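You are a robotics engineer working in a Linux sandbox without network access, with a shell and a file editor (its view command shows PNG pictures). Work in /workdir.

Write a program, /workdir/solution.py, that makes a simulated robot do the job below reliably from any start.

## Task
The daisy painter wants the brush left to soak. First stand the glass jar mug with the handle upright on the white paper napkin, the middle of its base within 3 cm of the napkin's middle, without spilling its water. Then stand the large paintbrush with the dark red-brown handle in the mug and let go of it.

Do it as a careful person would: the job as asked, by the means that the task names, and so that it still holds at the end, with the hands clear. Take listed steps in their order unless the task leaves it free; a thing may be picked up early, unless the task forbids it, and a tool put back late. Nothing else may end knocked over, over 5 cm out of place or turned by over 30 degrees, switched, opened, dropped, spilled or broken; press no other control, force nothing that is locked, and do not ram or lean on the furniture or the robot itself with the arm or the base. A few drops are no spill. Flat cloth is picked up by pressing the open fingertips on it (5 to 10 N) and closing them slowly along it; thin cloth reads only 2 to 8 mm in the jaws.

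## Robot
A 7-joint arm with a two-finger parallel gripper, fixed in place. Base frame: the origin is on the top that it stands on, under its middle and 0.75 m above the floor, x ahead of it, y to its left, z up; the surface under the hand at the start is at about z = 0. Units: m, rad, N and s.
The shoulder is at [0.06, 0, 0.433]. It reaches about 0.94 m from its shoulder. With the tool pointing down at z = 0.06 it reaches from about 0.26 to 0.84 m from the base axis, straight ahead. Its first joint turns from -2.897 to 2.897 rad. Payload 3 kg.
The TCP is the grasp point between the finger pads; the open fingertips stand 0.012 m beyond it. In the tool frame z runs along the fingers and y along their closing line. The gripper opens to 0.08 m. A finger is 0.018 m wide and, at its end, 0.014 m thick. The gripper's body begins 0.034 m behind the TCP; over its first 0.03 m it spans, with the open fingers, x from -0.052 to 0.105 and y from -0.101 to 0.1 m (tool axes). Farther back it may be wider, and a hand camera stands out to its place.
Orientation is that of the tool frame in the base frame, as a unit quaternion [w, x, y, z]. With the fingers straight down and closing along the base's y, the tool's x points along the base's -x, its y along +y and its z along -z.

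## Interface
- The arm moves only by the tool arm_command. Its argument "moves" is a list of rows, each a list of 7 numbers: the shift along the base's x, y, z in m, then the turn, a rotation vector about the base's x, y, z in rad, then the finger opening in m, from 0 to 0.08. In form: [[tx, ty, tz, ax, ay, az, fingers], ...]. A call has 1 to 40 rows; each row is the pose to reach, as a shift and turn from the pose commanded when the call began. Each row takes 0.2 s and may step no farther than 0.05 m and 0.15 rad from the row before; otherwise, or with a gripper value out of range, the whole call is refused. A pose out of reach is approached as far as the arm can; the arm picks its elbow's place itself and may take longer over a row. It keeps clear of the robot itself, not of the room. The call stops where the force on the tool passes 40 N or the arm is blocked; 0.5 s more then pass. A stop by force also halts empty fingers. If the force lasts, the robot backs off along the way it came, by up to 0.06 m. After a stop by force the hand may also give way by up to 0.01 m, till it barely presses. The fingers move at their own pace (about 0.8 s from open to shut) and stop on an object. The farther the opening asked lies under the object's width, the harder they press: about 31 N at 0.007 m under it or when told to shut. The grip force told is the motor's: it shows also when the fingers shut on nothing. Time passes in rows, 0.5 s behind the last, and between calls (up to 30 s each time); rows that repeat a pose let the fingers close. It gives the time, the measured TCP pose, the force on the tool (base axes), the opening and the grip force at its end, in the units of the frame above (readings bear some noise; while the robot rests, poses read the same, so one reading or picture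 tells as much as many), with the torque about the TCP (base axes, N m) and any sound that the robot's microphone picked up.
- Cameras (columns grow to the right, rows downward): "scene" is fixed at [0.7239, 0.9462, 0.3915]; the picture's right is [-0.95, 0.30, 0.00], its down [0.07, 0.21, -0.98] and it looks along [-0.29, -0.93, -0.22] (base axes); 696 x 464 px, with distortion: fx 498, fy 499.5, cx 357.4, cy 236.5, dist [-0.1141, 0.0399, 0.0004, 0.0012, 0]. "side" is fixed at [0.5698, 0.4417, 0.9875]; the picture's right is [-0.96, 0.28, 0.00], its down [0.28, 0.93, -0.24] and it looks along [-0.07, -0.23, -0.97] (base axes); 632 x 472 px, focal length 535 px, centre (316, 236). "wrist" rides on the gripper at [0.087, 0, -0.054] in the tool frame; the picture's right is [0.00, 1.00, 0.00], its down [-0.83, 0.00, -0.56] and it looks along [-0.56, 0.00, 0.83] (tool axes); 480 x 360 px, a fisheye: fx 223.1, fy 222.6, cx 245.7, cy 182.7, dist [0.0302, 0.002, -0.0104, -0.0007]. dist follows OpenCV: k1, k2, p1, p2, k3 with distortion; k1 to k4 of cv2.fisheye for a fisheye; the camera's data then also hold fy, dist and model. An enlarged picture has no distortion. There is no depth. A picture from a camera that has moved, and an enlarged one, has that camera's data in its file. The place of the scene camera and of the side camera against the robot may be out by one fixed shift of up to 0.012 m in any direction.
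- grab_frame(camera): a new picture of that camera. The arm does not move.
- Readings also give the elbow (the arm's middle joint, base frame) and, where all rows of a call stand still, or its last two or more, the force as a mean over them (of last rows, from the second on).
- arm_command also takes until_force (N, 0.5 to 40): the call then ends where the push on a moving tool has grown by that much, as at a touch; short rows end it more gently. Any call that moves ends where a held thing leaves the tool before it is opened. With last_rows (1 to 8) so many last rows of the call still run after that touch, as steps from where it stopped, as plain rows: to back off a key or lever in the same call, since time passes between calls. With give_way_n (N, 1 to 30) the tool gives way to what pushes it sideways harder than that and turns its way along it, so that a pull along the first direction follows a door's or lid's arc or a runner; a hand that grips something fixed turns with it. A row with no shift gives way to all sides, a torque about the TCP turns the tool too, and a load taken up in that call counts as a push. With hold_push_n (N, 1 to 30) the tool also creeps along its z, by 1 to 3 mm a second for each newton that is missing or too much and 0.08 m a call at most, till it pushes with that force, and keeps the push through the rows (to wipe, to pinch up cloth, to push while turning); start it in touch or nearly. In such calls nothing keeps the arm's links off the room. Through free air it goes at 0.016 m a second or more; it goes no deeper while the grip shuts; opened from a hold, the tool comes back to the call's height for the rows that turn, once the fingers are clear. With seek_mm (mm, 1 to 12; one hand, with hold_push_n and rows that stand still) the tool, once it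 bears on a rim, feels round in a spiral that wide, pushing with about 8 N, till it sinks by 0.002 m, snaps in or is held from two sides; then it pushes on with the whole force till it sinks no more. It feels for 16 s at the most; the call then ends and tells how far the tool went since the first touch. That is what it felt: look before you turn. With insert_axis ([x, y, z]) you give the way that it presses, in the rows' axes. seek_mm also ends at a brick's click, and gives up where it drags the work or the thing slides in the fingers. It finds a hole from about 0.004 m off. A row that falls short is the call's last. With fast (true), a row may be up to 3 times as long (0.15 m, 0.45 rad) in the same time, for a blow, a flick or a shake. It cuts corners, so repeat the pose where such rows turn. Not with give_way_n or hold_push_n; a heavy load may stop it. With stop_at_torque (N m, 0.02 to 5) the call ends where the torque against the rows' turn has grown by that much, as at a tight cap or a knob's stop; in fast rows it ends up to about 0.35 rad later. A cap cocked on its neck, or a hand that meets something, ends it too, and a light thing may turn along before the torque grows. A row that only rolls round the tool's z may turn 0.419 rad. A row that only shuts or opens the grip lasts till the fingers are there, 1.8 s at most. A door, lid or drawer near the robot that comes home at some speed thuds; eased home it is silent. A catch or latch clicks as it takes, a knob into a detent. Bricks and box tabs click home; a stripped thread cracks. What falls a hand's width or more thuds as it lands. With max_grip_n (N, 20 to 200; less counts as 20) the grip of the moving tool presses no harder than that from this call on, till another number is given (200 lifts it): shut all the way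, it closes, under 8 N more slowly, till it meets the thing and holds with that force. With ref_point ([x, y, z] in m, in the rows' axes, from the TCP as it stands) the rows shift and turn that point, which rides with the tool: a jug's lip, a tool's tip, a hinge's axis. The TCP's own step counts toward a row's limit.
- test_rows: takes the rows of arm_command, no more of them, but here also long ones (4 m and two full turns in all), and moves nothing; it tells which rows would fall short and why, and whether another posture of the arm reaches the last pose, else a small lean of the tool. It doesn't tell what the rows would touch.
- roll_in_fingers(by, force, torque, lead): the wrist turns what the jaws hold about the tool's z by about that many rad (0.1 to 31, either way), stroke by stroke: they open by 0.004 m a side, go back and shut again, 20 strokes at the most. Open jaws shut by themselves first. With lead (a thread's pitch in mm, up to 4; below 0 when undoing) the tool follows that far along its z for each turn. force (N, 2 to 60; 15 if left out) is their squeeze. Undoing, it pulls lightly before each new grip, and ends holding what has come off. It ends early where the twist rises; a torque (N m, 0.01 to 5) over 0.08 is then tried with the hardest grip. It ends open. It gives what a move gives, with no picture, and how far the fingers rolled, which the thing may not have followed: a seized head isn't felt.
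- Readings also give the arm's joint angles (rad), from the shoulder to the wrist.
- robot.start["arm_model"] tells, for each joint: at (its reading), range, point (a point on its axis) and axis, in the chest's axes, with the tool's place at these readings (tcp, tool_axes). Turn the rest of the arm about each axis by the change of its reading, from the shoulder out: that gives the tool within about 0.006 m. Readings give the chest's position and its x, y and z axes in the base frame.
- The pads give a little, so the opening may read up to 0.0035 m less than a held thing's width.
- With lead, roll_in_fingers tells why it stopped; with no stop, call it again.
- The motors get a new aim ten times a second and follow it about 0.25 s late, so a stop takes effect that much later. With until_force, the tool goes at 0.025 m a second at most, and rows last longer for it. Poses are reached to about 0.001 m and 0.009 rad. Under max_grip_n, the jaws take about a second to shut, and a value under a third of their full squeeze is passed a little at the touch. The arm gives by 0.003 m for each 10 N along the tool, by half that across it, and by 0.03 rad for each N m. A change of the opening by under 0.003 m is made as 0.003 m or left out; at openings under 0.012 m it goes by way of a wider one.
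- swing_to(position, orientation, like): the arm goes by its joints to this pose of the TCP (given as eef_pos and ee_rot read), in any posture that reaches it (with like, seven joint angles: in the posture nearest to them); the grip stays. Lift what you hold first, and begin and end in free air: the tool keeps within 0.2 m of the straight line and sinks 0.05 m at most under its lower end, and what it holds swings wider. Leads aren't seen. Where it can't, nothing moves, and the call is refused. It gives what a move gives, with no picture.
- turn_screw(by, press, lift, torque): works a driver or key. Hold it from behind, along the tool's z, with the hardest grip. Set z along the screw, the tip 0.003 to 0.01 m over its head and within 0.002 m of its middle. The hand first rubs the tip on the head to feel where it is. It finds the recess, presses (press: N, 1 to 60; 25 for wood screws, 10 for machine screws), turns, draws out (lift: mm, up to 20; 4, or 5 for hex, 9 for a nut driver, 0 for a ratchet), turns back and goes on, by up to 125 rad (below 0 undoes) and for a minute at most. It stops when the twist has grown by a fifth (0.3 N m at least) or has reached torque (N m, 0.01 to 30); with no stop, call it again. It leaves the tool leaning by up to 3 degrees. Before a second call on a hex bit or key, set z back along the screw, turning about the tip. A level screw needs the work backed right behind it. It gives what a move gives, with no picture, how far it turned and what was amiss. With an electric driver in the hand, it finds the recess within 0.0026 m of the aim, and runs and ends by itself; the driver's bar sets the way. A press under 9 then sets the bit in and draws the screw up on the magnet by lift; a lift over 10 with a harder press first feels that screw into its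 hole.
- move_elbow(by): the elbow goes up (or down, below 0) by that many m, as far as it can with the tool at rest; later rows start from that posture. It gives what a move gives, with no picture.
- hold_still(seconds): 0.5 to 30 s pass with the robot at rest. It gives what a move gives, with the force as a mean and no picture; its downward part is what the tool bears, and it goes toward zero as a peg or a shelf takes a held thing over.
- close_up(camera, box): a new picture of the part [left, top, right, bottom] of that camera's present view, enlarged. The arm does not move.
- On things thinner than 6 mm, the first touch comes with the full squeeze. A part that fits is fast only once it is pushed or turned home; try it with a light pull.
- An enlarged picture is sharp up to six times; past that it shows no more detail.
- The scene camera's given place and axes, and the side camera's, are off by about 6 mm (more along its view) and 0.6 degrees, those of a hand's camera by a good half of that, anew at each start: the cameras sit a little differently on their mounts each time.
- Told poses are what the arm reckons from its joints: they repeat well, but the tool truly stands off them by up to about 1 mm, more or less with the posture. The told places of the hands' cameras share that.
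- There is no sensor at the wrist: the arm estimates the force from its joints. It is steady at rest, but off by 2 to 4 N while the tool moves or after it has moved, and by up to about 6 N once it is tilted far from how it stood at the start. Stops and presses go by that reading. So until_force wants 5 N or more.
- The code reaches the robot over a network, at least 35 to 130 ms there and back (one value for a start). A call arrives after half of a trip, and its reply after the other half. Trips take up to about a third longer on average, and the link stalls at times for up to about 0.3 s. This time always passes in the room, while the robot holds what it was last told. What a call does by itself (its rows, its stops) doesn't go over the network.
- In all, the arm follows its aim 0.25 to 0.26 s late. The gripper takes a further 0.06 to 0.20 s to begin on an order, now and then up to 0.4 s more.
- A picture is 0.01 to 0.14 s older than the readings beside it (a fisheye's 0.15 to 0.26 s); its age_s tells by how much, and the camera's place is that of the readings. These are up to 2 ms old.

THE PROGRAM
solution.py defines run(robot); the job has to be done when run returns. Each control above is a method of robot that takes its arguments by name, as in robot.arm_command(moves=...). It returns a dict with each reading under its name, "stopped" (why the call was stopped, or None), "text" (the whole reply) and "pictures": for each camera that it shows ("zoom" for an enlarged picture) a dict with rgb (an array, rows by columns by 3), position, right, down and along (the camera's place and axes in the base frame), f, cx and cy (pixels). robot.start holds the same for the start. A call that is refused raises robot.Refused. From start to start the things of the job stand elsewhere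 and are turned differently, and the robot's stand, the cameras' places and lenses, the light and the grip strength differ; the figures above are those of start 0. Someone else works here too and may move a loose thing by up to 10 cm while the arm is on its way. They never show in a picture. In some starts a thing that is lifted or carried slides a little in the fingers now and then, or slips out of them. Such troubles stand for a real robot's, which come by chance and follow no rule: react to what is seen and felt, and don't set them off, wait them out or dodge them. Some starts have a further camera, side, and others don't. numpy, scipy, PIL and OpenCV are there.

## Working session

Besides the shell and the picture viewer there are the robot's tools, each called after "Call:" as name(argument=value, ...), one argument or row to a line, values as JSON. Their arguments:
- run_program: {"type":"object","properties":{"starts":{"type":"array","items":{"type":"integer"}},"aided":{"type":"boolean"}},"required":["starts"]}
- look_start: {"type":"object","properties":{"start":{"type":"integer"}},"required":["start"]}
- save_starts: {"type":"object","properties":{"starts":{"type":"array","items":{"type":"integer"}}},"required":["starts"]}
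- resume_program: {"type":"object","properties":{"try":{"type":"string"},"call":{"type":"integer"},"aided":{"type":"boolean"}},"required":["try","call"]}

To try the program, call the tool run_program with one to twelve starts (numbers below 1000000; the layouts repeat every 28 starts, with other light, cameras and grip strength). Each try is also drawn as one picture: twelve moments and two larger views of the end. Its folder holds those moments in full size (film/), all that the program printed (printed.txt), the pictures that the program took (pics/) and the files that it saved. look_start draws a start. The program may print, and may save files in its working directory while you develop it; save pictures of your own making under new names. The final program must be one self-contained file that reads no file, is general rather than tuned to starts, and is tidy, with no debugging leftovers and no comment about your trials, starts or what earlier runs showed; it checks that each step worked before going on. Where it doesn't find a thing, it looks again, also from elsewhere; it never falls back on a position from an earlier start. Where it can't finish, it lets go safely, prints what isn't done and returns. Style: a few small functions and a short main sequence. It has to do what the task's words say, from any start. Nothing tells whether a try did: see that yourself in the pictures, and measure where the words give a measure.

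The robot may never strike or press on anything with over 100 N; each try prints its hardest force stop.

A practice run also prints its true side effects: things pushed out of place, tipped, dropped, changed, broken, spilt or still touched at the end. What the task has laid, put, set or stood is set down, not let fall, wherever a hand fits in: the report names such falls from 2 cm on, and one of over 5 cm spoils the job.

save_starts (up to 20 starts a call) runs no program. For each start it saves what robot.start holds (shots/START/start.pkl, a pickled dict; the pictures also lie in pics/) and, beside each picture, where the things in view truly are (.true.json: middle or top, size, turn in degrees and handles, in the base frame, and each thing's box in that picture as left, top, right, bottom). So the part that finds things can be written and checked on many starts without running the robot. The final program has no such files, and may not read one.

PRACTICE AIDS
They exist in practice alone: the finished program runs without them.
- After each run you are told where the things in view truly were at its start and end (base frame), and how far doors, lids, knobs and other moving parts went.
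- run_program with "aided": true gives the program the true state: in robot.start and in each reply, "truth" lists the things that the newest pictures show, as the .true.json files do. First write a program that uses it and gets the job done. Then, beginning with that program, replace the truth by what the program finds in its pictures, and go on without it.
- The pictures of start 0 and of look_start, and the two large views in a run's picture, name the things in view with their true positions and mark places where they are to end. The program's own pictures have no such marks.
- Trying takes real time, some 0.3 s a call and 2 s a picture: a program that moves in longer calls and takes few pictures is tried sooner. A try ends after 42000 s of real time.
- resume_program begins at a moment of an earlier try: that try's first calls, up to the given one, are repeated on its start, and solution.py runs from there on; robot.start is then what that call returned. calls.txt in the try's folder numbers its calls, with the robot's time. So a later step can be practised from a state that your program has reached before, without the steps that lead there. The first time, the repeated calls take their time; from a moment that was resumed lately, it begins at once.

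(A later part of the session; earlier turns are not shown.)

```bash
cd /workdir; cat dev/final.py
```

```text
"""Stands the jar mug on the napkin, then stands the large paintbrush in the mug.

Everything is found with the wrist camera. Lengths are in metres, angles in radians.
"""
import cv2
import numpy as np
from scipy.spatial.transform import Rotation

UP = np.array([0.0, 0.0, 1.0])
LEVEL = np.array([1.0, 1.0, 0.0])

WIDE, NARROW = 0.08, 0.018              # finger openings for the mug and for the brush
PADS = np.array([0.009, 0.0, 0.0024])   # middle of the pads' camera side, tool frame
PAD_SPAN = 0.0982                       # between the pads' outer edges when wide open
NEAREST = 0.37                          # the hand can't rise or sink closer to the base
SAFE_HEIGHT = 0.26                      # of the hand when it crosses the desk
CLOSE_VIEW = 0.37                       # height of the camera when it measures a thing
SWEEPS = [(0.48, 0.52, (0.0, 0.6, 1.2)),                # the camera's reach, height and directions;
          (0.40, 0.52, (-0.3, 0.3, 0.9, 1.3)),          # far to the sides it stays above tall things
          (0.42, 0.68, (-1.4, -0.7, 0.0, 0.7, 1.4, 2.1))]

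WATER_HEIGHT, NECK_HEIGHT, RIM_HEIGHT, NECK_WIDTH = 0.08, 0.11, 0.1165, 0.0612
BRUSH_LENGTH, HANDLE_LENGTH, BRUSH_RADIUS = 0.2275, 0.172, 0.005
PINCH_AT, GRIP_AT = 0.017, 0.072        # from the end of the handle
GRIP_DEPTH = 0.007                      # of the held handle's axis, along the fingers
SURE = 0.62                             # score at which a thing counts as found
TRIES = 12


class Unfinished(Exception):
    """The job can't be completed."""


# Geometry

def heading(angle):
    return np.array([np.cos(angle), np.sin(angle), 0.0])


def azimuth(vector):
    return np.arctan2(vector[1], vector[0])


def wrap(angle):
    return (angle + np.pi) % (2 * np.pi) - np.pi


def unit(vector):
    return vector / (np.linalg.norm(vector, axis=-1, keepdims=True) + 1e-12)


def distance(a, b=0.0):
    """Horizontal distance, from the base if only one point is given."""
    return np.linalg.norm((a - b) * LEVEL, axis=-1)


def outside(point, height):
    """The point at that height, moved out to where the hand can rise and sink."""
    return max(distance(point), NEAREST) * heading(azimuth(point)) + height * UP


def tool_rotation(yaw, pitch):
    """Fingers down with the camera side towards yaw; pitch raises the camera side."""
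    return Rotation.from_euler("ZXY", [yaw, np.pi, pitch])


def wrist_turn(point, yaw):
    """How far the wrist stands from the middle of its range for this place and yaw."""
    return wrap(yaw - azimuth(point) - 1.25 * np.pi)


def mesh(half, step):
    ticks = np.arange(-round(half / step), round(half / step) + 1) * step
    return np.meshgrid(ticks, ticks, indexing="ij")


def level_grid(centre, half, step):
    x, y = mesh(half, step)
    return centre + np.dstack([x, y, 0 * x])


# Pictures

def tones(rgb):
    """Redness, yellowness and lightness on a log scale."""
    red, green, blue = np.moveaxis(np.log(rgb.astype(np.float32) + 4), -1, 0)
    return np.dstack([red - green, green - blue, green])


def desk_tone(rgb):
    """The commonest warm tone in the picture."""
    pixels = tones(cv2.blur(rgb, (5, 5)))[::3, ::3].reshape(-1, 3)
    warm = (pixels[:, 0] > 0.02) & (pixels[:, 1] > 0.22) & (pixels[:, 2] > 3.5)
    pixels = pixels[warm] if warm.any() else pixels
    tone = np.median(pixels, axis=0)
    for _ in range(5):
        spread = np.abs((pixels - tone) / [0.04, 0.08, 0.6]).max(axis=1)
        tone = np.median(pixels[spread <= max(1, spread.min())], axis=0)
    return tone


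class View:
    """A fisheye picture with tones relative to the desk, which cancels light and colour cast."""

    def __init__(self, camera):
        self.camera, self.position = camera, np.array(camera["position"])
        self.tones = tones(camera["rgb"]) - desk_tone(camera["rgb"])

    def at(self, points):
        """The three tones seen at a 2-D array of points; NaN outside the picture."""
        camera = self.camera
        axes = np.c_[camera["right"], camera["down"], camera["along"]]
        x, y, z = np.moveaxis((points - self.position) @ axes, -1, 0)
        off_axis = np.hypot(x, y) + 1e-9
        angle = np.arctan2(off_axis, z)
        scale = angle * np.polyval([*camera["dist"][::-1], 1], angle ** 2) / off_axis
        column = np.float32(np.where(angle < 1.05, camera["f"] * scale * x + camera["cx"], -9))
        row = np.float32(camera["fy"] * scale * y + camera["cy"])
        seen = cv2.remap(self.tones, column, row, cv2.INTER_LINEAR, borderValue=(np.nan,) * 3)
        return np.moveaxis(seen, -1, 0)


def near(value, wanted, spread):
    return np.exp(-0.5 * ((value - wanted) / spread) ** 2)


def contrast(layer, inside, around, other_layer=None):
    """Everywhere: the mean of a layer under one mask, less its (or another's) mean under a second."""
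    def mean(values, mask):
        return cv2.filter2D(np.float32(np.nan_to_num(values)), -1, np.float32(mask / mask.sum()),
                            borderType=cv2.BORDER_CONSTANT)
    return mean(layer, inside) - mean(layer if other_layer is None else other_layer, around)


def peak(score, points):
    index = np.unravel_index(score.argmax(), score.shape)
    return score[index], points[index]


def best(candidates):
    return max(candidates, key=lambda candidate: candidate[0])


def camera_shift(view, pos, rot):
    """The camera's mounting error in the tool frame, from where the open finger pads appear."""
    u, v = mesh(0.01, 0.00025)
    pad = (u < 0) & (u > -0.003) & (abs(v) < 0.0066)
    border = (abs(u) < 0.003) & (abs(v) < 0.009) & ~pad
    u, v = mesh(0.02, 0.00025)
    edges = []
    for side in (-1, 1):
        points = PADS + np.dstack([0 * u, side * (PAD_SPAN / 2 + u), v])
        score = contrast(view.at(pos + points @ rot.as_matrix().T)[2], border, pad)
        edges.append(peak(score * (np.maximum(abs(u), abs(v)) < 0.01), points)[1])
    told = rot.inv().apply(view.position - pos)
    return PADS - PAD_SPAN / (edges[1] - edges[0])[1] * (np.mean(edges, axis=0) - told) - told


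# Finding things. Each find_ function searches a square of the desk round centre
# and gives a score of up to about 1 and a place.

def find_napkin(view, centre, half):
    """A cream square with little that is pale around it."""
    points = level_grid(centre * LEVEL + 0.004 * UP, half, 0.003)
    red, yellow, light = view.at(points)
    cream = near(red, -0.15, 0.05) * near(yellow, -0.23, 0.08) * (light > 0.15)
    pale = (yellow < -0.12) & (light > 0.1)
    x, y = mesh(0.08, 0.003)
    squares = [np.maximum(abs(x * c + y * s), abs(y * c - x * s))
               for c, s, _ in map(heading, np.arange(8) * np.pi / 16)]
    return best(peak(contrast(cream, square < 0.042, abs(square - 0.0515) < 0.0045, pale), points * LEVEL)
                for square in squares)


def find_mug(view, centre, half):
    """The disc of murky green painting water."""
    points = level_grid(centre * LEVEL + WATER_HEIGHT * UP, half, 0.002)
    red, yellow, light = view.at(points)
    murky = (np.clip((0.5 * yellow - red - 0.02) / 0.08, 0, 1)
             * (abs(red + 0.17) < 0.12) * (yellow > -0.15) * (light > -0.45))
    radius = np.hypot(*mesh(0.05, 0.002))
    return peak(contrast(murky, radius < 0.028, abs(radius - 0.045) < 0.005), points * LEVEL)


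def find_handle(view, centre, half):
    """A long, thin, dark red line; its direction comes as a third value."""
    points = level_grid(centre * LEVEL + BRUSH_RADIUS * UP, half, 0.002)
    paint = dark_red(view, points)
    x, y = mesh(HANDLE_LENGTH / 2, 0.002)
    lines = []
    for way in map(heading, np.arange(60) * np.pi / 60):
        within = abs(x * way[0] + y * way[1]) < HANDLE_LENGTH / 2
        across = abs(y * way[0] - x * way[1])
        score = contrast(paint, within & (across < 0.0035), within & (abs(across - 0.011) < 0.002))
        lines.append((*peak(score, points), way))
    return best(lines)


def dark_red(view, points):
    red, yellow, light = view.at(points)
    return np.nan_to_num(np.clip((red - 0.5 * yellow - 0.04) / 0.12, 0, 1)
                         * np.clip((-light - red - 0.15) / 0.3, 0, 1))


def mug_still_at(view, mug):
    score, place = find_mug(view, mug, 0.16)
    return score > 0.4 and distance(place, mug) < 0.014


def neck_pattern(view, pos, rot):
    """The fine lines of the held mug's rim and thread, in rows of half a millimetre down its neck."""
    angle, depth = np.meshgrid(np.linspace(-0.7, 0.7, 15), np.arange(-0.012, 0.03, 0.0005))
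    near_wall = np.dstack([0.03 * np.cos(angle), 0.03 * np.sin(angle), depth])
    light = view.at(pos + np.hstack([near_wall, near_wall * [-1, 1, 1]]) @ rot.as_matrix().T)[2]
    return np.nan_to_num(light - cv2.blur(light, (1, 9))).clip(-0.15, 0.15)


def mug_slide(before, now):
    """How far the mug has slid down between the pads, from two neck patterns."""
    return 0.0005 * cv2.matchTemplate(now, before[:-30], cv2.TM_CCOEFF_NORMED).argmax()


def stands_on_paper(view, mug):
    """White paper shines through all of the water."""
    red, _, light = view.at(level_grid(mug + WATER_HEIGHT * UP, 0.016, 0.002))
    return np.mean((red < -0.145) | (light > 0.03)) > 0.85


def handle_score(view, ends, ways, length):
    """How well the outline of the handle's first part matches, for each of many poses."""
    def paint(along, aside):
        axis = ends[:, None] + along[:, None] * ways[:, None]
        return dark_red(view, axis + np.reshape(aside, (-1, 1)) * np.cross(UP, ways)[:, None]).mean(axis=1)
    along, cap = np.linspace(0.003, length, 30), np.linspace(0, 0.006, 12)
    radius = np.interp(along, [0, 0.02, 0.06, 0.12], [0.0032, 0.0037, 0.0043, 0.0052])
    sides = [paint(along, k * radius) - paint(along, (k + np.sign(k)) * radius)
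             for k in (-0.95, -0.75, -0.5, 0.5, 0.75, 0.95)]
    caps = [paint(cap, aside) - paint(-cap, aside) for aside in (-0.002, 0.0, 0.002)]
    return 0.7 * np.mean(sides, axis=0) + 0.3 * np.mean(caps, axis=0)


def fit_handle(view, end, way, length):
    """Refines a guess of the lying handle's end and direction; gives score, end and direction."""
    random, pair = np.random.default_rng(0), np.array([end, end + length * way])
    for spread in 0.005 * 0.7 ** np.arange(8):
        pairs = pair + random.normal(0, spread, (300, 2, 3)) * LEVEL
        score = handle_score(view, pairs[:, 0], unit(pairs[:, 1] - pairs[:, 0]), length)
        pair = pairs[np.argsort(score)[-10:]].mean(axis=0)
    return score.max(), pair[0], unit(pair[1] - pair[0])


def brush_pose(view, middle, line):
    """The handle's end and the direction to the bristles, which follow a bright ferrule."""
    poses = []
    for way in (line, -line):
        score, end, way = fit_handle(view, middle - HANDLE_LENGTH / 2 * way, way, 0.16)
        along = HANDLE_LENGTH + np.linspace([0.004, 0.032], [0.026, 0.045], 10).T
        ferrule, bristles = np.nan_to_num(view.at(end + along[..., None] * way)[2]).clip(-1, 0).mean(axis=1)
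        poses.append((score + 0.4 * (ferrule - bristles), end, way))
    return best(poses)[1:]


def bare_desk(view, spot, way, side):
    """Whether there is room for a finger on that side of the handle."""
    along, aside = np.meshgrid(np.linspace(-0.012, 0.012, 12), np.linspace(0.012, 0.028, 12))
    red, yellow, _ = view.at(spot + along[..., None] * way + aside[..., None] * side)
    return np.mean((abs(red) < 0.1) & (abs(yellow) < 0.17)) > 0.8


def brush_swing(view, pos, rot):
    """How far the bristle end hangs down between the pads: the handle then looks wider."""
    step, true_width = 0.0001, 0.0068
    along, aside = np.meshgrid(np.linspace(0.033, 0.049, 30), np.arange(-90, 91) * step)
    strip = np.dstack([along, aside, 0 * along + GRIP_DEPTH]) @ rot.as_matrix().T
    red, yellow, light = view.at(pos + strip).mean(axis=2)
    profile = red - 0.5 * yellow - 0.25 * light
    left, _, right = np.split(profile[8:] - profile[:-8], [71, 101])
    if not min(left.max(), -right.min()) > 0.12:
        return np.inf
    nearness = true_width / ((101 + right.argmin() - left.argmax()) * step)
    x, _, z = rot.inv().apply(view.position - pos)
    return np.arctan2((GRIP_DEPTH - z) * (1 - nearness), x + nearness * (along.mean() - x))


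def handle_in_mug(view, mug):
    """Whether a dark red handle leans out over the mug's rim."""
    rise = np.linspace(0.015, 0.08, 20)[:, None]
    lines = [mug + RIM_HEIGHT * UP + 0.022 * way + rise * (UP + lean * way)
             for way in map(heading, np.arange(72) * np.pi / 36) for lean in (0.2, 0.3, 0.4, 0.5)]
    return dark_red(view, np.array(lines)).mean(axis=1).max() > 0.7


# The arm

class Arm:
    def __init__(self, robot):
        self.robot, self.opening = robot, WIDE
        self.read(robot.start)
        start = View(robot.start["pictures"]["wrist"])
        self.camera = self.rot.inv().apply(start.position - self.pos)
        self.shifts = [camera_shift(start, self.pos, self.rot)]
        self.last_seen = {}

    def read(self, state):
        self.pos, self.width = np.array(state["eef_pos"]), state["gripper_width"]
        self.holding = self.opening == 0 and self.width > 0.003 and state["finger_force"] > 8
        self.rot = Rotation.from_quat(np.roll(state["ee_rot"], -1))
        x, y, z = self.rot.as_matrix().T
        self.yaw, self.pitch = azimuth(np.cross(UP, y)), np.arctan2(x[2], -z[2])
        return not state.get("stopped")

    def move(self, pos, yaw=None, pitch=None, speed=0.2, **options):
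        """A smooth move round the base; tells whether it arrived without a stop."""
        def polar(point, yaw, pitch):
            return np.array([distance(point), azimuth(point), point[2], wrist_turn(point, yaw), pitch])
        start = polar(self.pos, self.yaw, self.pitch)
        change = polar(pos, self.yaw if yaw is None else yaw, self.pitch if pitch is None else pitch) - start
        length = np.linalg.norm(change[:3] * [1, max(start[0], distance(pos)), 1])
        turn = np.hypot(change[1] + change[3], change[4])
        count = int(max(length / (0.2 * speed), turn / (0.45 * speed))) + 2
        share = np.arange(1, count + 1) / count
        share -= (0.2 if speed >= 0.2 else 0.5) * np.sin(2 * np.pi * share) / (2 * np.pi)
        path = [(r * heading(a) + z * UP, tool_rotation(a + turn + 1.25 * np.pi, pitch))
                for r, a, z, turn, pitch in start + share[:, None] * change]
        for first in range(0, count, 39):
            rows = [[*(point - self.pos), *(rot * self.rot.inv()).as_rotvec(), self.opening]
                    for point, rot in path[first:first + 39]]
            if not self.read(self.robot.arm_command(moves=np.array(rows + rows[-1:]).tolist(), **options)):
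                return False
        return np.linalg.norm(self.pos - pos) < 0.006

    def travel(self, pos, yaw, pitch):
        """Up, across and down; tells whether it arrived."""
        height = max(self.pos[2], pos[2], SAFE_HEIGHT)
        legs = [(outside(self.pos, z), self.yaw, self.pitch) for z in (max(self.pos[2], 0.1), height)]
        legs += [(outside(pos, z), yaw, pitch) for z in (height, max(pos[2], 0.1))] + [(pos, yaw, pitch)]
        for point, yaw, pitch in legs:
            turn = abs(wrap(yaw - self.yaw)) + abs(pitch - self.pitch)
            if (np.linalg.norm(point - self.pos) > 0.003 or turn > 0.03) and not self.move(point, yaw, pitch):
                return False
        return True

    def touch_down(self, pos, force):
        return self.move(pos, speed=0.015, until_force=force)

    def grip(self, opening):
        self.opening = opening
        for _ in range(2):  # a knock halts the fingers
            if self.read(self.robot.arm_command(moves=[[0, 0, 0, 0, 0, 0, opening]] * 2)):
                break
        return self.width

    def let_go(self, opening):
        """Opens and rises. Empty fingers only ease off, since what slipped out may stand against them."""
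        self.grip(opening if self.holding else min(self.width + 0.004, WIDE))
        self.move(self.pos + 0.04 * UP)

    def set_down(self, lowest, opening):
        """Lowers what is held till it rests; a stop well above the lowest height is felt twice."""
        for _ in range(2):
            if self.holding and self.pos[2] > lowest + 0.012:
                self.touch_down(self.pos * LEVEL + lowest * UP, 8)
        self.let_go(opening)

    def look(self):
        view = View(self.robot.grab_frame(camera="wrist")["pictures"]["wrist"])
        if self.width > WIDE - 0.001:
            self.shifts.append(camera_shift(view, self.pos, self.rot))
        view.position += self.rot.apply(np.median(self.shifts, axis=0))
        return view

    def look_down(self, point, height):
        """A view from straight above the point, the fingers open."""
        self.opening, yaw, pitch = WIDE, azimuth(point) - np.pi / 2, 0.4
        self.travel(outside(point, height) - tool_rotation(yaw, pitch).apply(self.camera), yaw, pitch)
        return self.look()


# Searching

def guesses(arm, find, least):
    """Where the thing was last seen, then the best place of each sweep round the base."""
    if find in arm.last_seen:
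        yield arm.last_seen[find]
    for reach, height, angles in SWEEPS:
        score, place = 0, None
        for angle in sorted(angles, key=lambda angle: abs(angle - azimuth(arm.pos))):
            view = arm.look_down(reach * heading(angle), height)
            score, place = best([(score, place), find(view, view.position, 0.42)[:2]])
            if score > SURE:
                break
        if score > least and distance(place) < 0.86:
            yield place


def locate(arm, find, name, least):
    """Finds a thing and measures it from straight above; gives the view and what find gives."""
    for place in guesses(arm, find, least):
        for _ in range(3):
            view = arm.look_down(place, CLOSE_VIEW)
            score, *found = find(view, view.position, 0.26)
            if score < least:
                break
            place = found[0]
            if distance(outside(place, 0), view.position) < 0.04:
                arm.last_seen[find] = place
                return (view, *found)
    raise Unfinished(f"the {name} was not found")


# The mug

def grasp_mug(arm, mug, side):
    """Takes the mug by its neck from above, the fingers closing along side."""
    yaw = min(azimuth(side) + np.array([-0.5, 0.5]) * np.pi, key=lambda yaw: abs(wrist_turn(mug, yaw)))
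    if not (arm.travel(mug + (NECK_HEIGHT + 0.045) * UP, yaw, 0.0) and mug_still_at(arm.look(), mug)):
        return False
    for foot in (0.0, 0.013):  # it may stand on something flat
        arm.touch_down(mug + (foot + NECK_HEIGHT) * UP, 8)
        if arm.pos[2] < foot + NECK_HEIGHT + 0.004 and abs(arm.grip(0.0) - NECK_WIDTH) < 0.004:
            return True
        arm.grip(WIDE)
    return False


def carry_mug(arm, napkin, side):
    """Carries the mug slowly and just clear of the flat things, so that a slip does not spill it."""
    origin, neck = arm.pos, neck_pattern(arm.look(), arm.pos, arm.rot)

    def carry(point, lift):
        for spot in np.linspace(arm.pos, point, int(distance(arm.pos, point) / 0.07) + 2)[1:]:
            height = origin[2] + lift + mug_slide(neck, neck_pattern(arm.look(), arm.pos, arm.rot))
            if not (arm.move(spot * LEVEL + height * UP, speed=0.04) and arm.holding):
                return False
        return True

    if carry(origin, 0.022) and carry(napkin + 0.125 * side, 0.022):
        score, napkin = find_napkin(arm.look(), napkin, 0.2)
        if score > SURE:
            arm.last_seen[find_napkin] = napkin
        carry(napkin if score > SURE else origin, 0.026)
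    arm.set_down(NECK_HEIGHT - 0.008, WIDE)
    arm.last_seen[find_mug] = arm.pos * LEVEL


def stand_mug_on_napkin(arm):
    """Gives the mug's place once it is seen to stand on the middle of the napkin."""
    for _ in range(TRIES):
        mug, napkin = arm.last_seen.get(find_mug), arm.last_seen.get(find_napkin)
        if mug is None or distance(mug, napkin) > 0.1:
            _, napkin = locate(arm, find_napkin, "napkin", 0.55)
        view, mug = locate(arm, find_mug, "mug", 0.45)
        if distance(mug, napkin) < 0.02 and stands_on_paper(view, mug):
            return mug
        side = unit(mug - napkin if distance(mug, napkin) > 0.1 else -napkin)
        if grasp_mug(arm, mug, side):
            carry_mug(arm, napkin, side)
    raise Unfinished("the mug does not stand on the napkin")


# The brush

def hover(arm, end, way, along):
    """Brings the fingers over the handle and measures that spot again from close by."""
    spot = end + along * way
    inward = np.clip(8 * (0.325 - distance(spot)), 0, 0.4) * (way @ unit(spot))
    arm.opening = NARROW
    if arm.travel(spot * LEVEL + 0.042 * UP, azimuth(-way), inward):
        score, end, way = fit_handle(arm.look(), end, way, 0.09)
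        if score > 0.4:
            return (end + along * way) * LEVEL
    return None


def straddle(arm, spot):
    """Lowers the fingers till they are just over the desk, or touch something."""
    arm.move(spot + 0.034 * UP, speed=0.05)
    arm.touch_down(spot + (0.0128 + 0.007 * abs(arm.pitch)) * UP, 7)


def slide_brush(arm, end, way, along, pull):
    """Pinches the handle that far from its end, feeling for the gap beside it, and slides the brush."""
    spot, offset = hover(arm, end, way, along), 0.005
    for _ in range(0 if spot is None else 4):
        straddle(arm, spot + offset * unit(pull))
        if arm.pos[2] < 0.0175:
            if 0.003 < arm.grip(0.0) < 0.012:
                arm.move(arm.pos + pull + 0.0005 * UP, speed=0.05)
            break
        landed_on_neighbour = arm.pos[2] > 0.023
        offset += 0.0013 if landed_on_neighbour else -0.001
    arm.let_go(NARROW)


def grasp_brush(arm, mug):
    """Takes the brush by its handle, first sliding it clear of the base or of what it lies against."""
    for _ in range(3):
        view, middle, line = locate(arm, find_handle, "brush", 0.6)
        end, way = brush_pose(view, middle, line)
        spot, across = end + GRIP_AT * way, np.cross(UP, way)
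        if distance(spot, mug) < 0.16:
            raise Unfinished("the brush lies too close to the mug to be picked up")
        free = [side for side in (across, -across) if bare_desk(view, spot, way, side)]
        if distance(spot) < 0.295:
            outward = np.sign(way @ spot)
            slide_brush(arm, end, way, GRIP_AT + 0.045 * outward, 0.06 * outward * way)
        elif len(free) == 1:
            slide_brush(arm, end, way, PINCH_AT, 0.022 * free[0])
        else:
            break
    spot = hover(arm, end, way, GRIP_AT)
    if spot is not None:
        straddle(arm, spot)
        if 0.005 < arm.grip(0.0) < 0.012:
            return True
    arm.let_go(NARROW)
    return False


def carry_brush(arm, mug):
    """Brings the brush above the mug; tells whether it came along and the mug is still there."""
    yaw = azimuth(mug) - np.pi / 4
    beside = mug + 0.07 * heading(yaw - np.pi / 2)
    return (arm.move(arm.pos + 0.05 * UP, speed=0.05)
            and arm.travel(beside + SAFE_HEIGHT * UP, yaw, arm.pitch)
            and arm.move(beside + 0.36 * UP, pitch=0.6)
            and arm.holding and mug_still_at(arm.look(), mug))


def insert_brush(arm, mug):
    """Lowers the bristles to the mug's bottom, leans the handle towards the rim and lets go."""
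    yaw, reach = arm.yaw, BRUSH_LENGTH - GRIP_AT

    def tip_to(height, nearer, slope, **options):
        tip = [-reach * np.cos(swing), 0, GRIP_DEPTH + reach * np.sin(swing)]
        pos = mug + height * UP - nearer * heading(yaw) - tool_rotation(yaw, slope - swing).apply(tip)
        return arm.move(pos, yaw, slope - swing, **options)

    for _ in range(2):
        swing = brush_swing(arm.look(), arm.pos, arm.rot)
        if not (abs(swing) < 0.45 and tip_to(0.15, 0.003, 1.4)):
            return
    tip_to(0.09, 0.003, 1.4, speed=0.08, until_force=8)
    tip_to(0.016, 0.018, 1.4, speed=0.08, until_force=8)
    if arm.holding and arm.pos[2] < reach + 0.04:
        tip_to(0.016, 0.02, 1.25, speed=0.08, until_force=8)
        arm.grip(0.05)
        arm.move(arm.pos - arm.rot.apply([0, 0, 0.08]) + 0.03 * UP)
    else:
        tip_to(0.16, 0.003, 1.4, speed=0.08)


def stand_brush_in_mug(arm, mug):
    """Returns once the brush is seen to stand in the mug."""
    for _ in range(TRIES):
        if grasp_brush(arm, mug):
            origin, yaw, pitch = arm.pos, arm.yaw, arm.pitch
            if carry_brush(arm, mug):
                insert_brush(arm, mug)
            if arm.holding:
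                arm.travel(origin + 0.05 * UP, yaw, pitch)
                arm.set_down(origin[2], NARROW)
            elif any(handle_in_mug(arm.look_down(share * mug, 0.42), mug) for share in (0.8, 0.9)):
                return
        if not mug_still_at(arm.look_down(mug, CLOSE_VIEW), mug):
            mug = stand_mug_on_napkin(arm)
    raise Unfinished("every try with the brush failed")


def run(robot):
    arm, missing = Arm(robot), "the mug is not on the napkin and the brush is not in it"
    try:
        mug = stand_mug_on_napkin(arm)
        missing = "the brush is not in the mug"
        stand_brush_in_mug(arm, mug)
    except (Unfinished, robot.Refused) as reason:
        print(f"Not done: {missing} ({reason}).")
        arm.set_down(0.013, WIDE)
        arm.move(outside(arm.pos, max(arm.pos[2], SAFE_HEIGHT)))
```

```bash
cd /workdir; cat dev/shim.py; cat dev/held.py; cat dev/inward.py; ls runs | tail -40
```

```text
import pickle as _pickle, sys as _sys
_run = run
def _fmt(v):
    if isinstance(v, (tuple, list)): return "(" + ", ".join(_fmt(x) for x in v) + ")"
    if isinstance(v, np.ndarray) and v.size < 9: return str(np.round(v, 4).tolist())
    if isinstance(v, (float, np.floating)): return f"{v:.3f}"
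    if isinstance(v, (View, Arm)): return "."
    return getattr(v, "__name__", str(v))
def run(robot):
    out = open("trace.txt", "w"); log = []; last = [robot.start]
    def say(*a): out.write(" ".join(map(str, a)) + "\n"); out.flush()
    class Proxy:
        start = robot.start; Refused = robot.Refused
        def arm_command(self, **k):
            s = last[0] = robot.arm_command(**k)
            say(f"  {s['time_s']:.1f} mv n{len(k['moves'])}", s["eef_pos"], "F", s["contact_force"], "w", s["gripper_width"], "ff", s["finger_force"], s["stopped"] or "", s.get("heard") or "")
            return s
        def grab_frame(self, **k):
            s = robot.grab_frame(**k); p = last[0]; f = _sys._getframe(2)
            tag = f.f_code.co_name if f.f_code.co_name != "look_down" else f.f_back.f_code.co_name.replace("<genexpr>", "verify")
            log.append(dict(tag=tag, cam=s["pictures"]["wrist"], truth=s.get("truth"), pos=np.array(p["eef_pos"]), rot=Rotation.from_quat(np.roll(p["ee_rot"], -1)).as_matrix(), width=p["gripper_width"]))
            say("look", len(log) - 1, tag, *[f"{t['name'][-5:]}{t['centre']}{t.get('yaw', '')}" for t in s.get("truth") or [] if t["name"] in ("glass jar mug", "paper napkin", "large round paintbrush")])
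            return s
    G = globals()
    def spy(name):
        f = G[name]
        def g(*a, **k):
            r = f(*a, **k); say(" ", name, "->", _fmt(r)); return r
        g.__name__ = name; G[name] = g
    for n in "find_napkin find_mug find_handle mug_still_at mug_slide brush_swing carry_brush stands_on_paper fit_handle brush_pose bare_desk handle_in_mug grasp_mug hover grasp_brush insert_brush stand_brush_in_mug stand_mug_on_napkin".split():
        if n in G and not getattr(G[n], "_spied", 0): spy(n); G[n]._spied = 1
    try: _run(Proxy())
    finally: _pickle.dump(log, open("log.pkl", "wb"))
import sys,pickle,glob,cv2,numpy as np
sys.path.insert(0,'dev')
from final import *
from scipy.spatial.transform import Rotation as R
def samples(pattern):
    for f in sorted(glob.glob(f'runs/{pattern}/log.pkl')):
        L=pickle.load(open(f,'rb')); shifts=[]
        for i,r in enumerate(L):
            if 'width' not in r: continue
            rot=R.from_matrix(r['rot'])
            if r['width']>0.079 and len(shifts)<7: shifts.append(camera_shift(View(r['cam']),r['pos'],rot))
            if not 0.004<r['width']<0.012 or not shifts: continue
            v=View(r['cam']); v.position+=rot.apply(np.median(shifts,axis=0))
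            b=[t for t in r['truth'] or [] if 'large round' in t['name']]
            true=None
            if b:
                b=b[0]; c=rot.inv().apply(np.array(b['centre'])-r['pos'])
                x,y,z=r['rot'].T; pitch=np.arctan2(x[2],-z[2])
                slope=np.radians(b.get('tilt',0))
                s=slope-pitch; d=c[2]+c[0]*np.tan(s); a=0.11375+c[0]/np.cos(s)
                true=(s,d,a,c[2]+0.11375*np.sin(s))
            yield f.split('/')[1],i,r,v,rot,true
if __name__=='__main__':
    for n,i,r,v,rot,t in samples(sys.argv[1]):
        if len(sys.argv)>2 and r['tag']!=sys.argv[2]: continue
        print(n,i,r['tag'][:8],'w',r['width'],'meas %.2f'%brush_swing(v,r['pos'],rot),'' if t is None else 'swing %.2f depth %.4f along %.4f tipz %.3f'%t)

def run(robot):
    robot.start["pictures"]["wrist"] = robot.grab_frame(camera="wrist")["pictures"]["wrist"]
    arm = Arm(robot); mug = np.array([0.6155, 0.0395, 0.0]); arm.last_seen[find_handle] = np.array([0.324, 0.058, 0.005])
    arm.last_seen[find_mug] = mug; arm.last_seen[find_napkin] = mug
    view, middle, line = locate(arm, find_handle, "brush", 0.6); end, way = brush_pose(view, middle, line)
    slide_brush(arm, end, way, PINCH_AT, 0.022 * np.cross(UP, way))
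    view, middle, line = locate(arm, find_handle, "brush", 0.6); end, way = brush_pose(view, middle, line)
    spot = hover(arm, end, way, 0.1); spot = spot + 0.04 * way
    arm.move(spot + 0.042 * UP, pitch=0.38); straddle(arm, spot); arm.grip(0.0)
    arm.move(arm.pos + np.array([-0.098, -0.012, 0.0005]), speed=0.05); arm.let_go(NARROW)
    stand_brush_in_mug(arm, mug)
014_start43
014_start47
014_start52
015_start45
015_start49
016_start51
016_start58
016_start61
017_start51
017_start58
017_start61
018_start70
018_start71
018_start72
018_start73
018_start74
018_start75
018_start76
018_start77
018_start78
018_start79
019_start74
020_start74
021_start74
022_start74
023_start100
023_start102
023_start82
023_start85
023_start86
023_start88
023_start89
023_start92
023_start93
023_start95
023_start96
023_start97
024_start96
025_start96
026_start97
```

```bash
cd /workdir; cat dev/probe.py; cat runs/025_start96/printed.txt | head -60; cat runs/024_start96/printed.txt | head -40; sed -n 14,26p runs/023_start96/calls.txt | cut -c1-250
```

```text
import pickle
def run(robot):
    s = robot.start; out = []
    arm = Arm.__new__(Arm); arm.robot, arm.opening = robot, 0.0; arm.read(s)
    g = robot.grab_frame(camera="wrist")
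    b = [t for t in g["truth"] if "large round" in t["name"]][0]
    print({k: v for k, v in b.items()})
    c = arm.rot.inv().apply(np.array(b["centre"]) - arm.pos)
    print("pos", arm.pos, "pitch", arm.pitch, "w", arm.width, "centre in tool", c.round(4), "swing", np.arctan2(c[2] - GRIP_DEPTH, -c[0]))
    pickle.dump(dict(cam=g["pictures"]["wrist"], pos=arm.pos, rot=arm.rot.as_matrix(), c=c), open("view.pkl", "wb"))
0.074 35.7 [0.4945, 0.0424, 0.1102] F [1.7, 0.1, 3.6] mean [1.66, 0.14, 3.54] w 0.0739 ff 0.1 
0.07 36.7 [0.4945, 0.0424, 0.1102] F [1.7, 0.2, 3.6] mean [1.67, 0.12, 3.5] w 0.07 ff 0.1 
0.067 37.7 [0.4945, 0.0423, 0.1101] F [1.6, 0.1, 3.5] mean [1.68, 0.11, 3.5] w 0.0669 ff 0.0 
0.064 38.8 [0.4945, 0.0425, 0.1101] F [1.5, 0.9, 3.7] mean [1.5, 0.52, 3.56] w 0.0641 ff 0.6 
0.061 39.8 [0.4944, 0.0427, 0.1103] F [2.9, 0.5, 3.6] mean [1.47, 0.85, 3.79] w 0.0616 ff 18.2 
0.058 40.8 [0.4944, 0.0427, 0.1104] F [1.6, 0.0, 4.1] mean [1.73, 0.48, 3.93] w 0.0616 ff 18.3 
0.054 42.1 [0.4945, 0.0427, 0.1104] F [2.3, -0.9, 3.7] mean [1.85, -0.42, 3.98] w 0.0616 ff 36.5 
0.0 43.1 [0.4945, 0.0426, 0.1104] F [1.9, -0.2, 2.5] mean [0.58, -1.65, 3.56] w 0.0616 ff 36.1 
fast dz0.0 47.7 [0.4942, 0.0428, 0.1105] F [0.6, 0.5, 3.3] mean [0.35, 0.72, 2.68] w 0.0616 ff 35.7 
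fast dz0.0 51.1 [0.4938, 0.0428, 0.1107] F [-2.5, 1.2, 4.9] mean [-0.26, 0.2, 4.59] w 0.0616 ff 35.9 stopped in row 1: the force on the tool passed its limit at 58 N (the 
fast dz-0.002 55.1 [0.4941, 0.0425, 0.1096] F [-0.4, 1.0, 4.4] mean [-0.55, 1.21, 3.94] w 0.0622 ff 35.4 
fast dz0.004 59.2 [0.4942, 0.0426, 0.1129] F [-2.2, 1.4, 1.4] mean [-1.36, 1.41, 1.42] w 0.0616 ff 35.8 
time_s: 34.4
eef_pos: [0.4945, 0.0424, 0.1102]
ee_rot: [0.0, -0.198, 0.98, 0.0]
contact_force: [1.7, 0.0, 3.5]
wrist_torque: [0.06, 0.27, -0.01]
gripper_width: 0.0801
finger_force: 0.0
joint angles: [0.459, 0.464, -0.248, 2.52, 0.579, 0.202, -0.733]
elbow: [0.26, 0.0758, 0.6799]
joints allow a turn about the tool's z of: [3.316, -4.189]
chest position: [-0.0, -0.0, 0.4331]
chest axes: [[1.0, 0.0, 0.0], [0.0, 1.0, 0.0], [0.0, 0.0, 1.0]]
time_s: 35.5
eef_pos: [0.4952, 0.0446, 0.1116]
ee_rot: [-0.002, -0.199, 0.98, 0.003]
contact_force: [0.6, 2.8, 3.8]
mean force: [-2.24, 1.01, 20.29]
wrist_torque: [0.22, 0.25, -0.06]
gripper_width: 0.0616
finger_force: 36.6
joint angles: [0.463, 0.461, -0.251, 2.515, 0.576, 0.215, -0.728]
elbow: [0.2589, 0.0759, 0.6798]
joints allow a turn about the tool's z of: [3.316, -4.189]
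chest position: [-0.0, -0.0, 0.4331]
chest axes: [[1.0, 0.0, 0.0], [0.0, 1.0, 0.0], [0.0, 0.0, 1.0]]
stops so far: 1, the hardest at 135 N
stopped in row 1: the force on the tool passed its limit at 135 N (the readings are from after the stop); the commanded pose is now the measured one
time_s: 37.2
eef_pos: [0.4942, 0.0435, 0.1108]
ee_rot: [0.001, -0.198, 0.98, 0.0]
contact_force: [0.3, 1.2, 3.8]
mean force: [0.28, 1.72, 3.47]
wrist_torque: [-0.02, 0.06, 0.0]
gripper_width: 0.0616
finger_force: 36.0
joint angles: [0.457, 0.463, -0.244, 2.522, 0.581, 0.201, -0.733]
elbow: [0.26, 0.0759, 0.6799]
joints allow a turn about the tool's z of: [3.316, -4.189]
chest position: [-0.0, -0.0, 0.4331]
chest axes: [[1.0, 0.0, 0.0], [0.0, 1.0, 0.0], [0.0, 0.0, 1.0]]
14 24.4 s grab_frame
15 28.4 s arm_command
16 30.2 s arm_command
17 30.4 s grab_frame
18 34.4 s arm_command
19 35.5 s arm_command
20 37.2 s arm_command
21 37.4 s grab_frame
22 37.5 s grab_frame
23 39.1 s arm_command
24 39.3 s grab_frame
25 42.1 s arm_command
26 42.2 s grab_frame
```

```bash
cd /workdir; python3 dev/held.py '01[4-8]_*' | awk '{print}' | head -150; cat runs/023_start86/calls.txt | cut -c1-100 | head -200 | tail -190 | awk '{printf "%s | ", $0} NR%2==0{print ""}' | head -100
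```

```text
015_start45 38 carry_br w 0.0081 meas 0.05 swing -0.02 depth 0.0078 along 0.0706 tipz 0.005
015_start45 39 insert_b w 0.0081 meas 0.05 swing -0.02 depth 0.0078 along 0.0706 tipz 0.005
015_start45 40 insert_b w 0.0081 meas 0.04 swing -0.01 depth 0.0072 along 0.0701 tipz 0.006
015_start49 31 carry_br w 0.0082 meas -0.11 swing -0.01 depth 0.0075 along 0.0702 tipz 0.006
015_start49 32 insert_b w 0.0082 meas -0.05 swing -0.01 depth 0.0075 along 0.0702 tipz 0.006
015_start49 33 insert_b w 0.0082 meas 0.00 swing -0.02 depth 0.0086 along 0.0701 tipz 0.006
016_start51 25 carry_br w 0.0081 meas -0.12 swing -0.09 depth 0.0089 along 0.0697 tipz -0.005
016_start51 26 insert_b w 0.0081 meas -0.12 swing -0.09 depth 0.0089 along 0.0697 tipz -0.005
016_start51 27 insert_b w 0.0081 meas -0.05 swing -0.09 depth 0.0095 along 0.0705 tipz -0.005
016_start58 26 carry_br w 0.0084 meas -0.02 swing 1.16 depth -0.0922 along 0.0039 tipz 0.113
016_start58 27 insert_b w 0.0084 meas -0.02 swing 1.16 depth -0.0922 along 0.0039 tipz 0.113
016_start58 28 insert_b w 0.0084 meas -0.02 swing 0.19 depth 0.0005 along 0.0697 tipz 0.030
016_start61 27 carry_br w 0.0085 meas -0.09 swing -0.01 depth 0.0080 along 0.0701 tipz 0.007
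016_start61 28 insert_b w 0.0085 meas -0.09 swing -0.01 depth 0.0080 along 0.0701 tipz 0.007
016_start61 29 insert_b w 0.0085 meas 0.00 swing -0.00 depth 0.0084 along 0.0707 tipz 0.008
017_start51 26 carry_br w 0.0084 meas -0.04 swing -0.01 depth 0.0069 along 0.0716 tipz 0.006
017_start51 27 insert_b w 0.0084 meas -0.04 swing -0.01 depth 0.0069 along 0.0716 tipz 0.006
017_start51 28 insert_b w 0.0084 meas 0.04 swing -0.02 depth 0.0083 along 0.0716 tipz 0.006
017_start58 27 carry_br w 0.008 meas -0.02 swing 0.04 depth 0.0076 along 0.0699 tipz 0.015
017_start61 29 carry_br w 0.0085 meas -0.06 swing 0.22 depth -0.0021 along 0.0684 tipz 0.033
017_start61 30 insert_b w 0.0085 meas -0.09 swing 0.22 depth -0.0021 along 0.0684 tipz 0.033
017_start61 31 insert_b w 0.0085 meas 0.00 swing 0.00 depth 0.0086 along 0.0706 tipz 0.009
018_start70 23 carry_br w 0.0083 meas -0.02 
018_start70 24 insert_b w 0.0083 meas -0.03 
018_start70 25 insert_b w 0.0083 meas -0.03 
018_start71 22 carry_br w 0.0083 meas 0.23 
018_start71 23 insert_b w 0.0083 meas 0.23 
018_start71 24 insert_b w 0.0083 meas 0.23 
018_start72 30 carry_br w 0.0083 meas -0.07 
018_start72 31 insert_b w 0.0083 meas -0.07 
018_start72 32 insert_b w 0.0081 meas 0.00 
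018_start73 28 carry_br w 0.0081 meas 0.04 
018_start73 29 insert_b w 0.0081 meas 0.04 
018_start73 30 insert_b w 0.0081 meas 0.04 
018_start74 24 carry_br w 0.0083 meas -0.11 
018_start74 25 insert_b w 0.0083 meas -0.02 
018_start74 26 insert_b w 0.0083 meas -0.05 
018_start75 23 carry_br w 0.0079 meas -0.05 
018_start75 24 insert_b w 0.0079 meas -0.02 
018_start75 25 insert_b w 0.0079 meas 0.02 
018_start76 21 carry_br w 0.008 meas -0.09 
018_start76 22 insert_b w 0.008 meas -0.09 
018_start76 23 insert_b w 0.008 meas 0.00 
018_start77 20 carry_br w 0.0082 meas -0.05 
018_start77 21 insert_b w 0.0082 meas -0.05 
018_start77 22 insert_b w 0.0082 meas 0.02 
018_start78 19 carry_br w 0.0083 meas -0.05 
018_start78 20 insert_b w 0.0083 meas -0.08 
018_start78 21 insert_b w 0.0083 meas -0.02 
018_start79 27 carry_br w 0.008 meas -0.11 
018_start79 28 insert_b w 0.008 meas -0.11 
018_start79 29 insert_b w 0.008 meas 0.00 
3 6.6 s grab_frame | 4 9.3 s arm_command | 
5 9.3 s grab_frame | 6 11.2 s arm_command | 
7 13.0 s arm_command | 8 13.0 s grab_frame | 
9 14.8 s arm_command | 10 16.6 s arm_command | 
11 16.7 s grab_frame | 12 19.0 s arm_command | 
13 20.9 s arm_command | 14 20.9 s grab_frame | 
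15 26.3 s arm_command | 16 28.1 s arm_command | 
17 28.1 s grab_frame | 18 32.3 s arm_command | 
19 34.2 s arm_command | 20 34.2 s grab_frame | 
21 34.3 s grab_frame | 22 36.0 s arm_command | 
23 37.3 s arm_command | 24 38.7 s arm_command | 
25 40.2 s arm_command | 26 47.0 s arm_command | 
27 47.1 s grab_frame | 28 50.1 s arm_command | 
29 50.2 s grab_frame | 30 55.6 s arm_command | 
31 57.3 s arm_command | 32 57.4 s grab_frame | 
33 61.6 s arm_command | 34 63.5 s arm_command | 
35 63.5 s grab_frame | 36 63.6 s grab_frame | 
37 65.1 s arm_command | 38 65.2 s grab_frame | 
39 67.8 s arm_command | 40 67.8 s grab_frame | 
41 70.2 s arm_command | 42 70.2 s grab_frame | 
43 72.8 s arm_command | 44 72.9 s grab_frame | 
45 75.5 s arm_command | 46 75.5 s grab_frame | 
47 75.6 s grab_frame | 48 78.2 s arm_command | 
49 78.2 s grab_frame | 50 80.8 s arm_command | 
51 83.5 s arm_command | 52 84.8 s arm_command | 
53 86.8 s arm_command | 54 88.0 s arm_command | 
55 89.7 s arm_command | 56 96.3 s arm_command | 
57 96.3 s grab_frame | 58 98.1 s arm_command | 
59 99.9 s arm_command | 60 99.9 s grab_frame | 
61 103.9 s arm_command | 62 105.7 s arm_command | 
63 105.7 s grab_frame | 64 110.2 s arm_command | 
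65 112.1 s arm_command | 66 113.5 s arm_command | 
67 113.5 s grab_frame | 68 115.0 s arm_command | 
69 117.3 s arm_command | 70 118.5 s arm_command | 
71 120.1 s arm_command | 72 121.2 s arm_command | 
73 122.4 s arm_command | 74 123.7 s arm_command | 
75 125.7 s arm_command | 76 129.7 s arm_command | 
77 129.7 s grab_frame | 78 134.2 s arm_command | 
79 136.2 s arm_command | 80 137.5 s arm_command | 
81 137.6 s grab_frame | 82 138.6 s arm_command | 
83 139.8 s arm_command | 84 140.9 s arm_command | 
85 142.9 s arm_command | 86 145.8 s arm_command | 
87 145.9 s grab_frame | 88 148.7 s arm_command | 
89 148.8 s grab_frame | 90 150.7 s arm_command | 
91 150.7 s grab_frame | 92 155.5 s arm_command | 
93 157.4 s arm_command | 94 158.8 s arm_command | 
95 158.9 s grab_frame | 96 160.1 s arm_command | 
97 162.7 s arm_command | 98 163.8 s arm_command | 
99 165.4 s arm_command | 100 166.6 s arm_command | 
101 168.7 s arm_command | 102 171.9 s arm_command | 
103 171.9 s grab_frame | 104 173.3 s arm_command | 
105 173.4 s grab_frame | 106 174.8 s arm_command | 
107 176.1 s arm_command | 108 176.2 s grab_frame | 
109 178.9 s arm_command | 110 179.0 s grab_frame | 
111 183.9 s arm_command | 112 185.8 s arm_command | 
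113 187.2 s arm_command | 114 187.3 s grab_frame | 
115 188.5 s arm_command | 116 190.9 s arm_command | 
117 192.2 s arm_command | 118 194.2 s arm_command | 
119 195.4 s arm_command | 120 197.6 s arm_command | 
121 201.9 s arm_command | 122 202.0 s grab_frame | 
123 203.4 s arm_command | 124 203.5 s grab_frame | 
125 204.8 s arm_command | 126 206.2 s arm_command | 
127 206.2 s grab_frame | 128 209.0 s arm_command | 
129 209.1 s grab_frame | 130 213.8 s arm_command | 
131 215.7 s arm_command | 132 217.1 s arm_command | 
133 217.1 s grab_frame | 134 218.4 s arm_command | 
135 220.8 s arm_command | 136 221.9 s arm_command | 
137 224.1 s arm_command | 138 225.2 s arm_command | 
139 227.4 s arm_command | 140 231.8 s arm_command | 
141 231.8 s grab_frame | 142 233.2 s arm_command | 
143 233.3 s grab_frame | 144 234.7 s arm_command | 
145 236.0 s arm_command | 146 236.1 s grab_frame | 
147 239.0 s arm_command | 148 239.1 s grab_frame | 
149 243.9 s arm_command | 150 245.9 s arm_command | 
151 247.2 s arm_command | 152 247.3 s grab_frame | 
153 248.6 s arm_command | 154 251.1 s arm_command | 
155 252.3 s arm_command | 156 254.1 s arm_command | 
157 255.2 s arm_command | 158 257.4 s arm_command | 
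159 260.8 s arm_command | 160 260.8 s grab_frame | 
161 262.2 s arm_command | 162 262.2 s grab_frame | 
163 263.6 s arm_command | 164 265.0 s arm_command | 
165 265.1 s grab_frame | 166 268.2 s arm_command | 
167 268.3 s grab_frame | 168 273.2 s arm_command | 
169 275.2 s arm_command | 170 276.5 s arm_command | 
171 276.6 s grab_frame | 172 277.9 s arm_command | 
173 280.4 s arm_command | 174 281.6 s arm_command | 
175 283.5 s arm_command | 176 284.7 s arm_command | 
177 286.5 s arm_command | 178 289.3 s arm_command | 
179 291.6 s arm_command | 180 291.7 s grab_frame | 
181 291.8 s grab_frame | 182 294.5 s arm_command | 
183 294.6 s grab_frame | 184 295.8 s arm_command | 
185 298.9 s arm_command | 186 302.7 s arm_command | 
187 304.6 s arm_command | 188 306.0 s arm_command | 
189 307.6 s arm_command | 190 309.1 s arm_command | 
191 312.7 s arm_command | 192 312.7 s grab_frame | 
```

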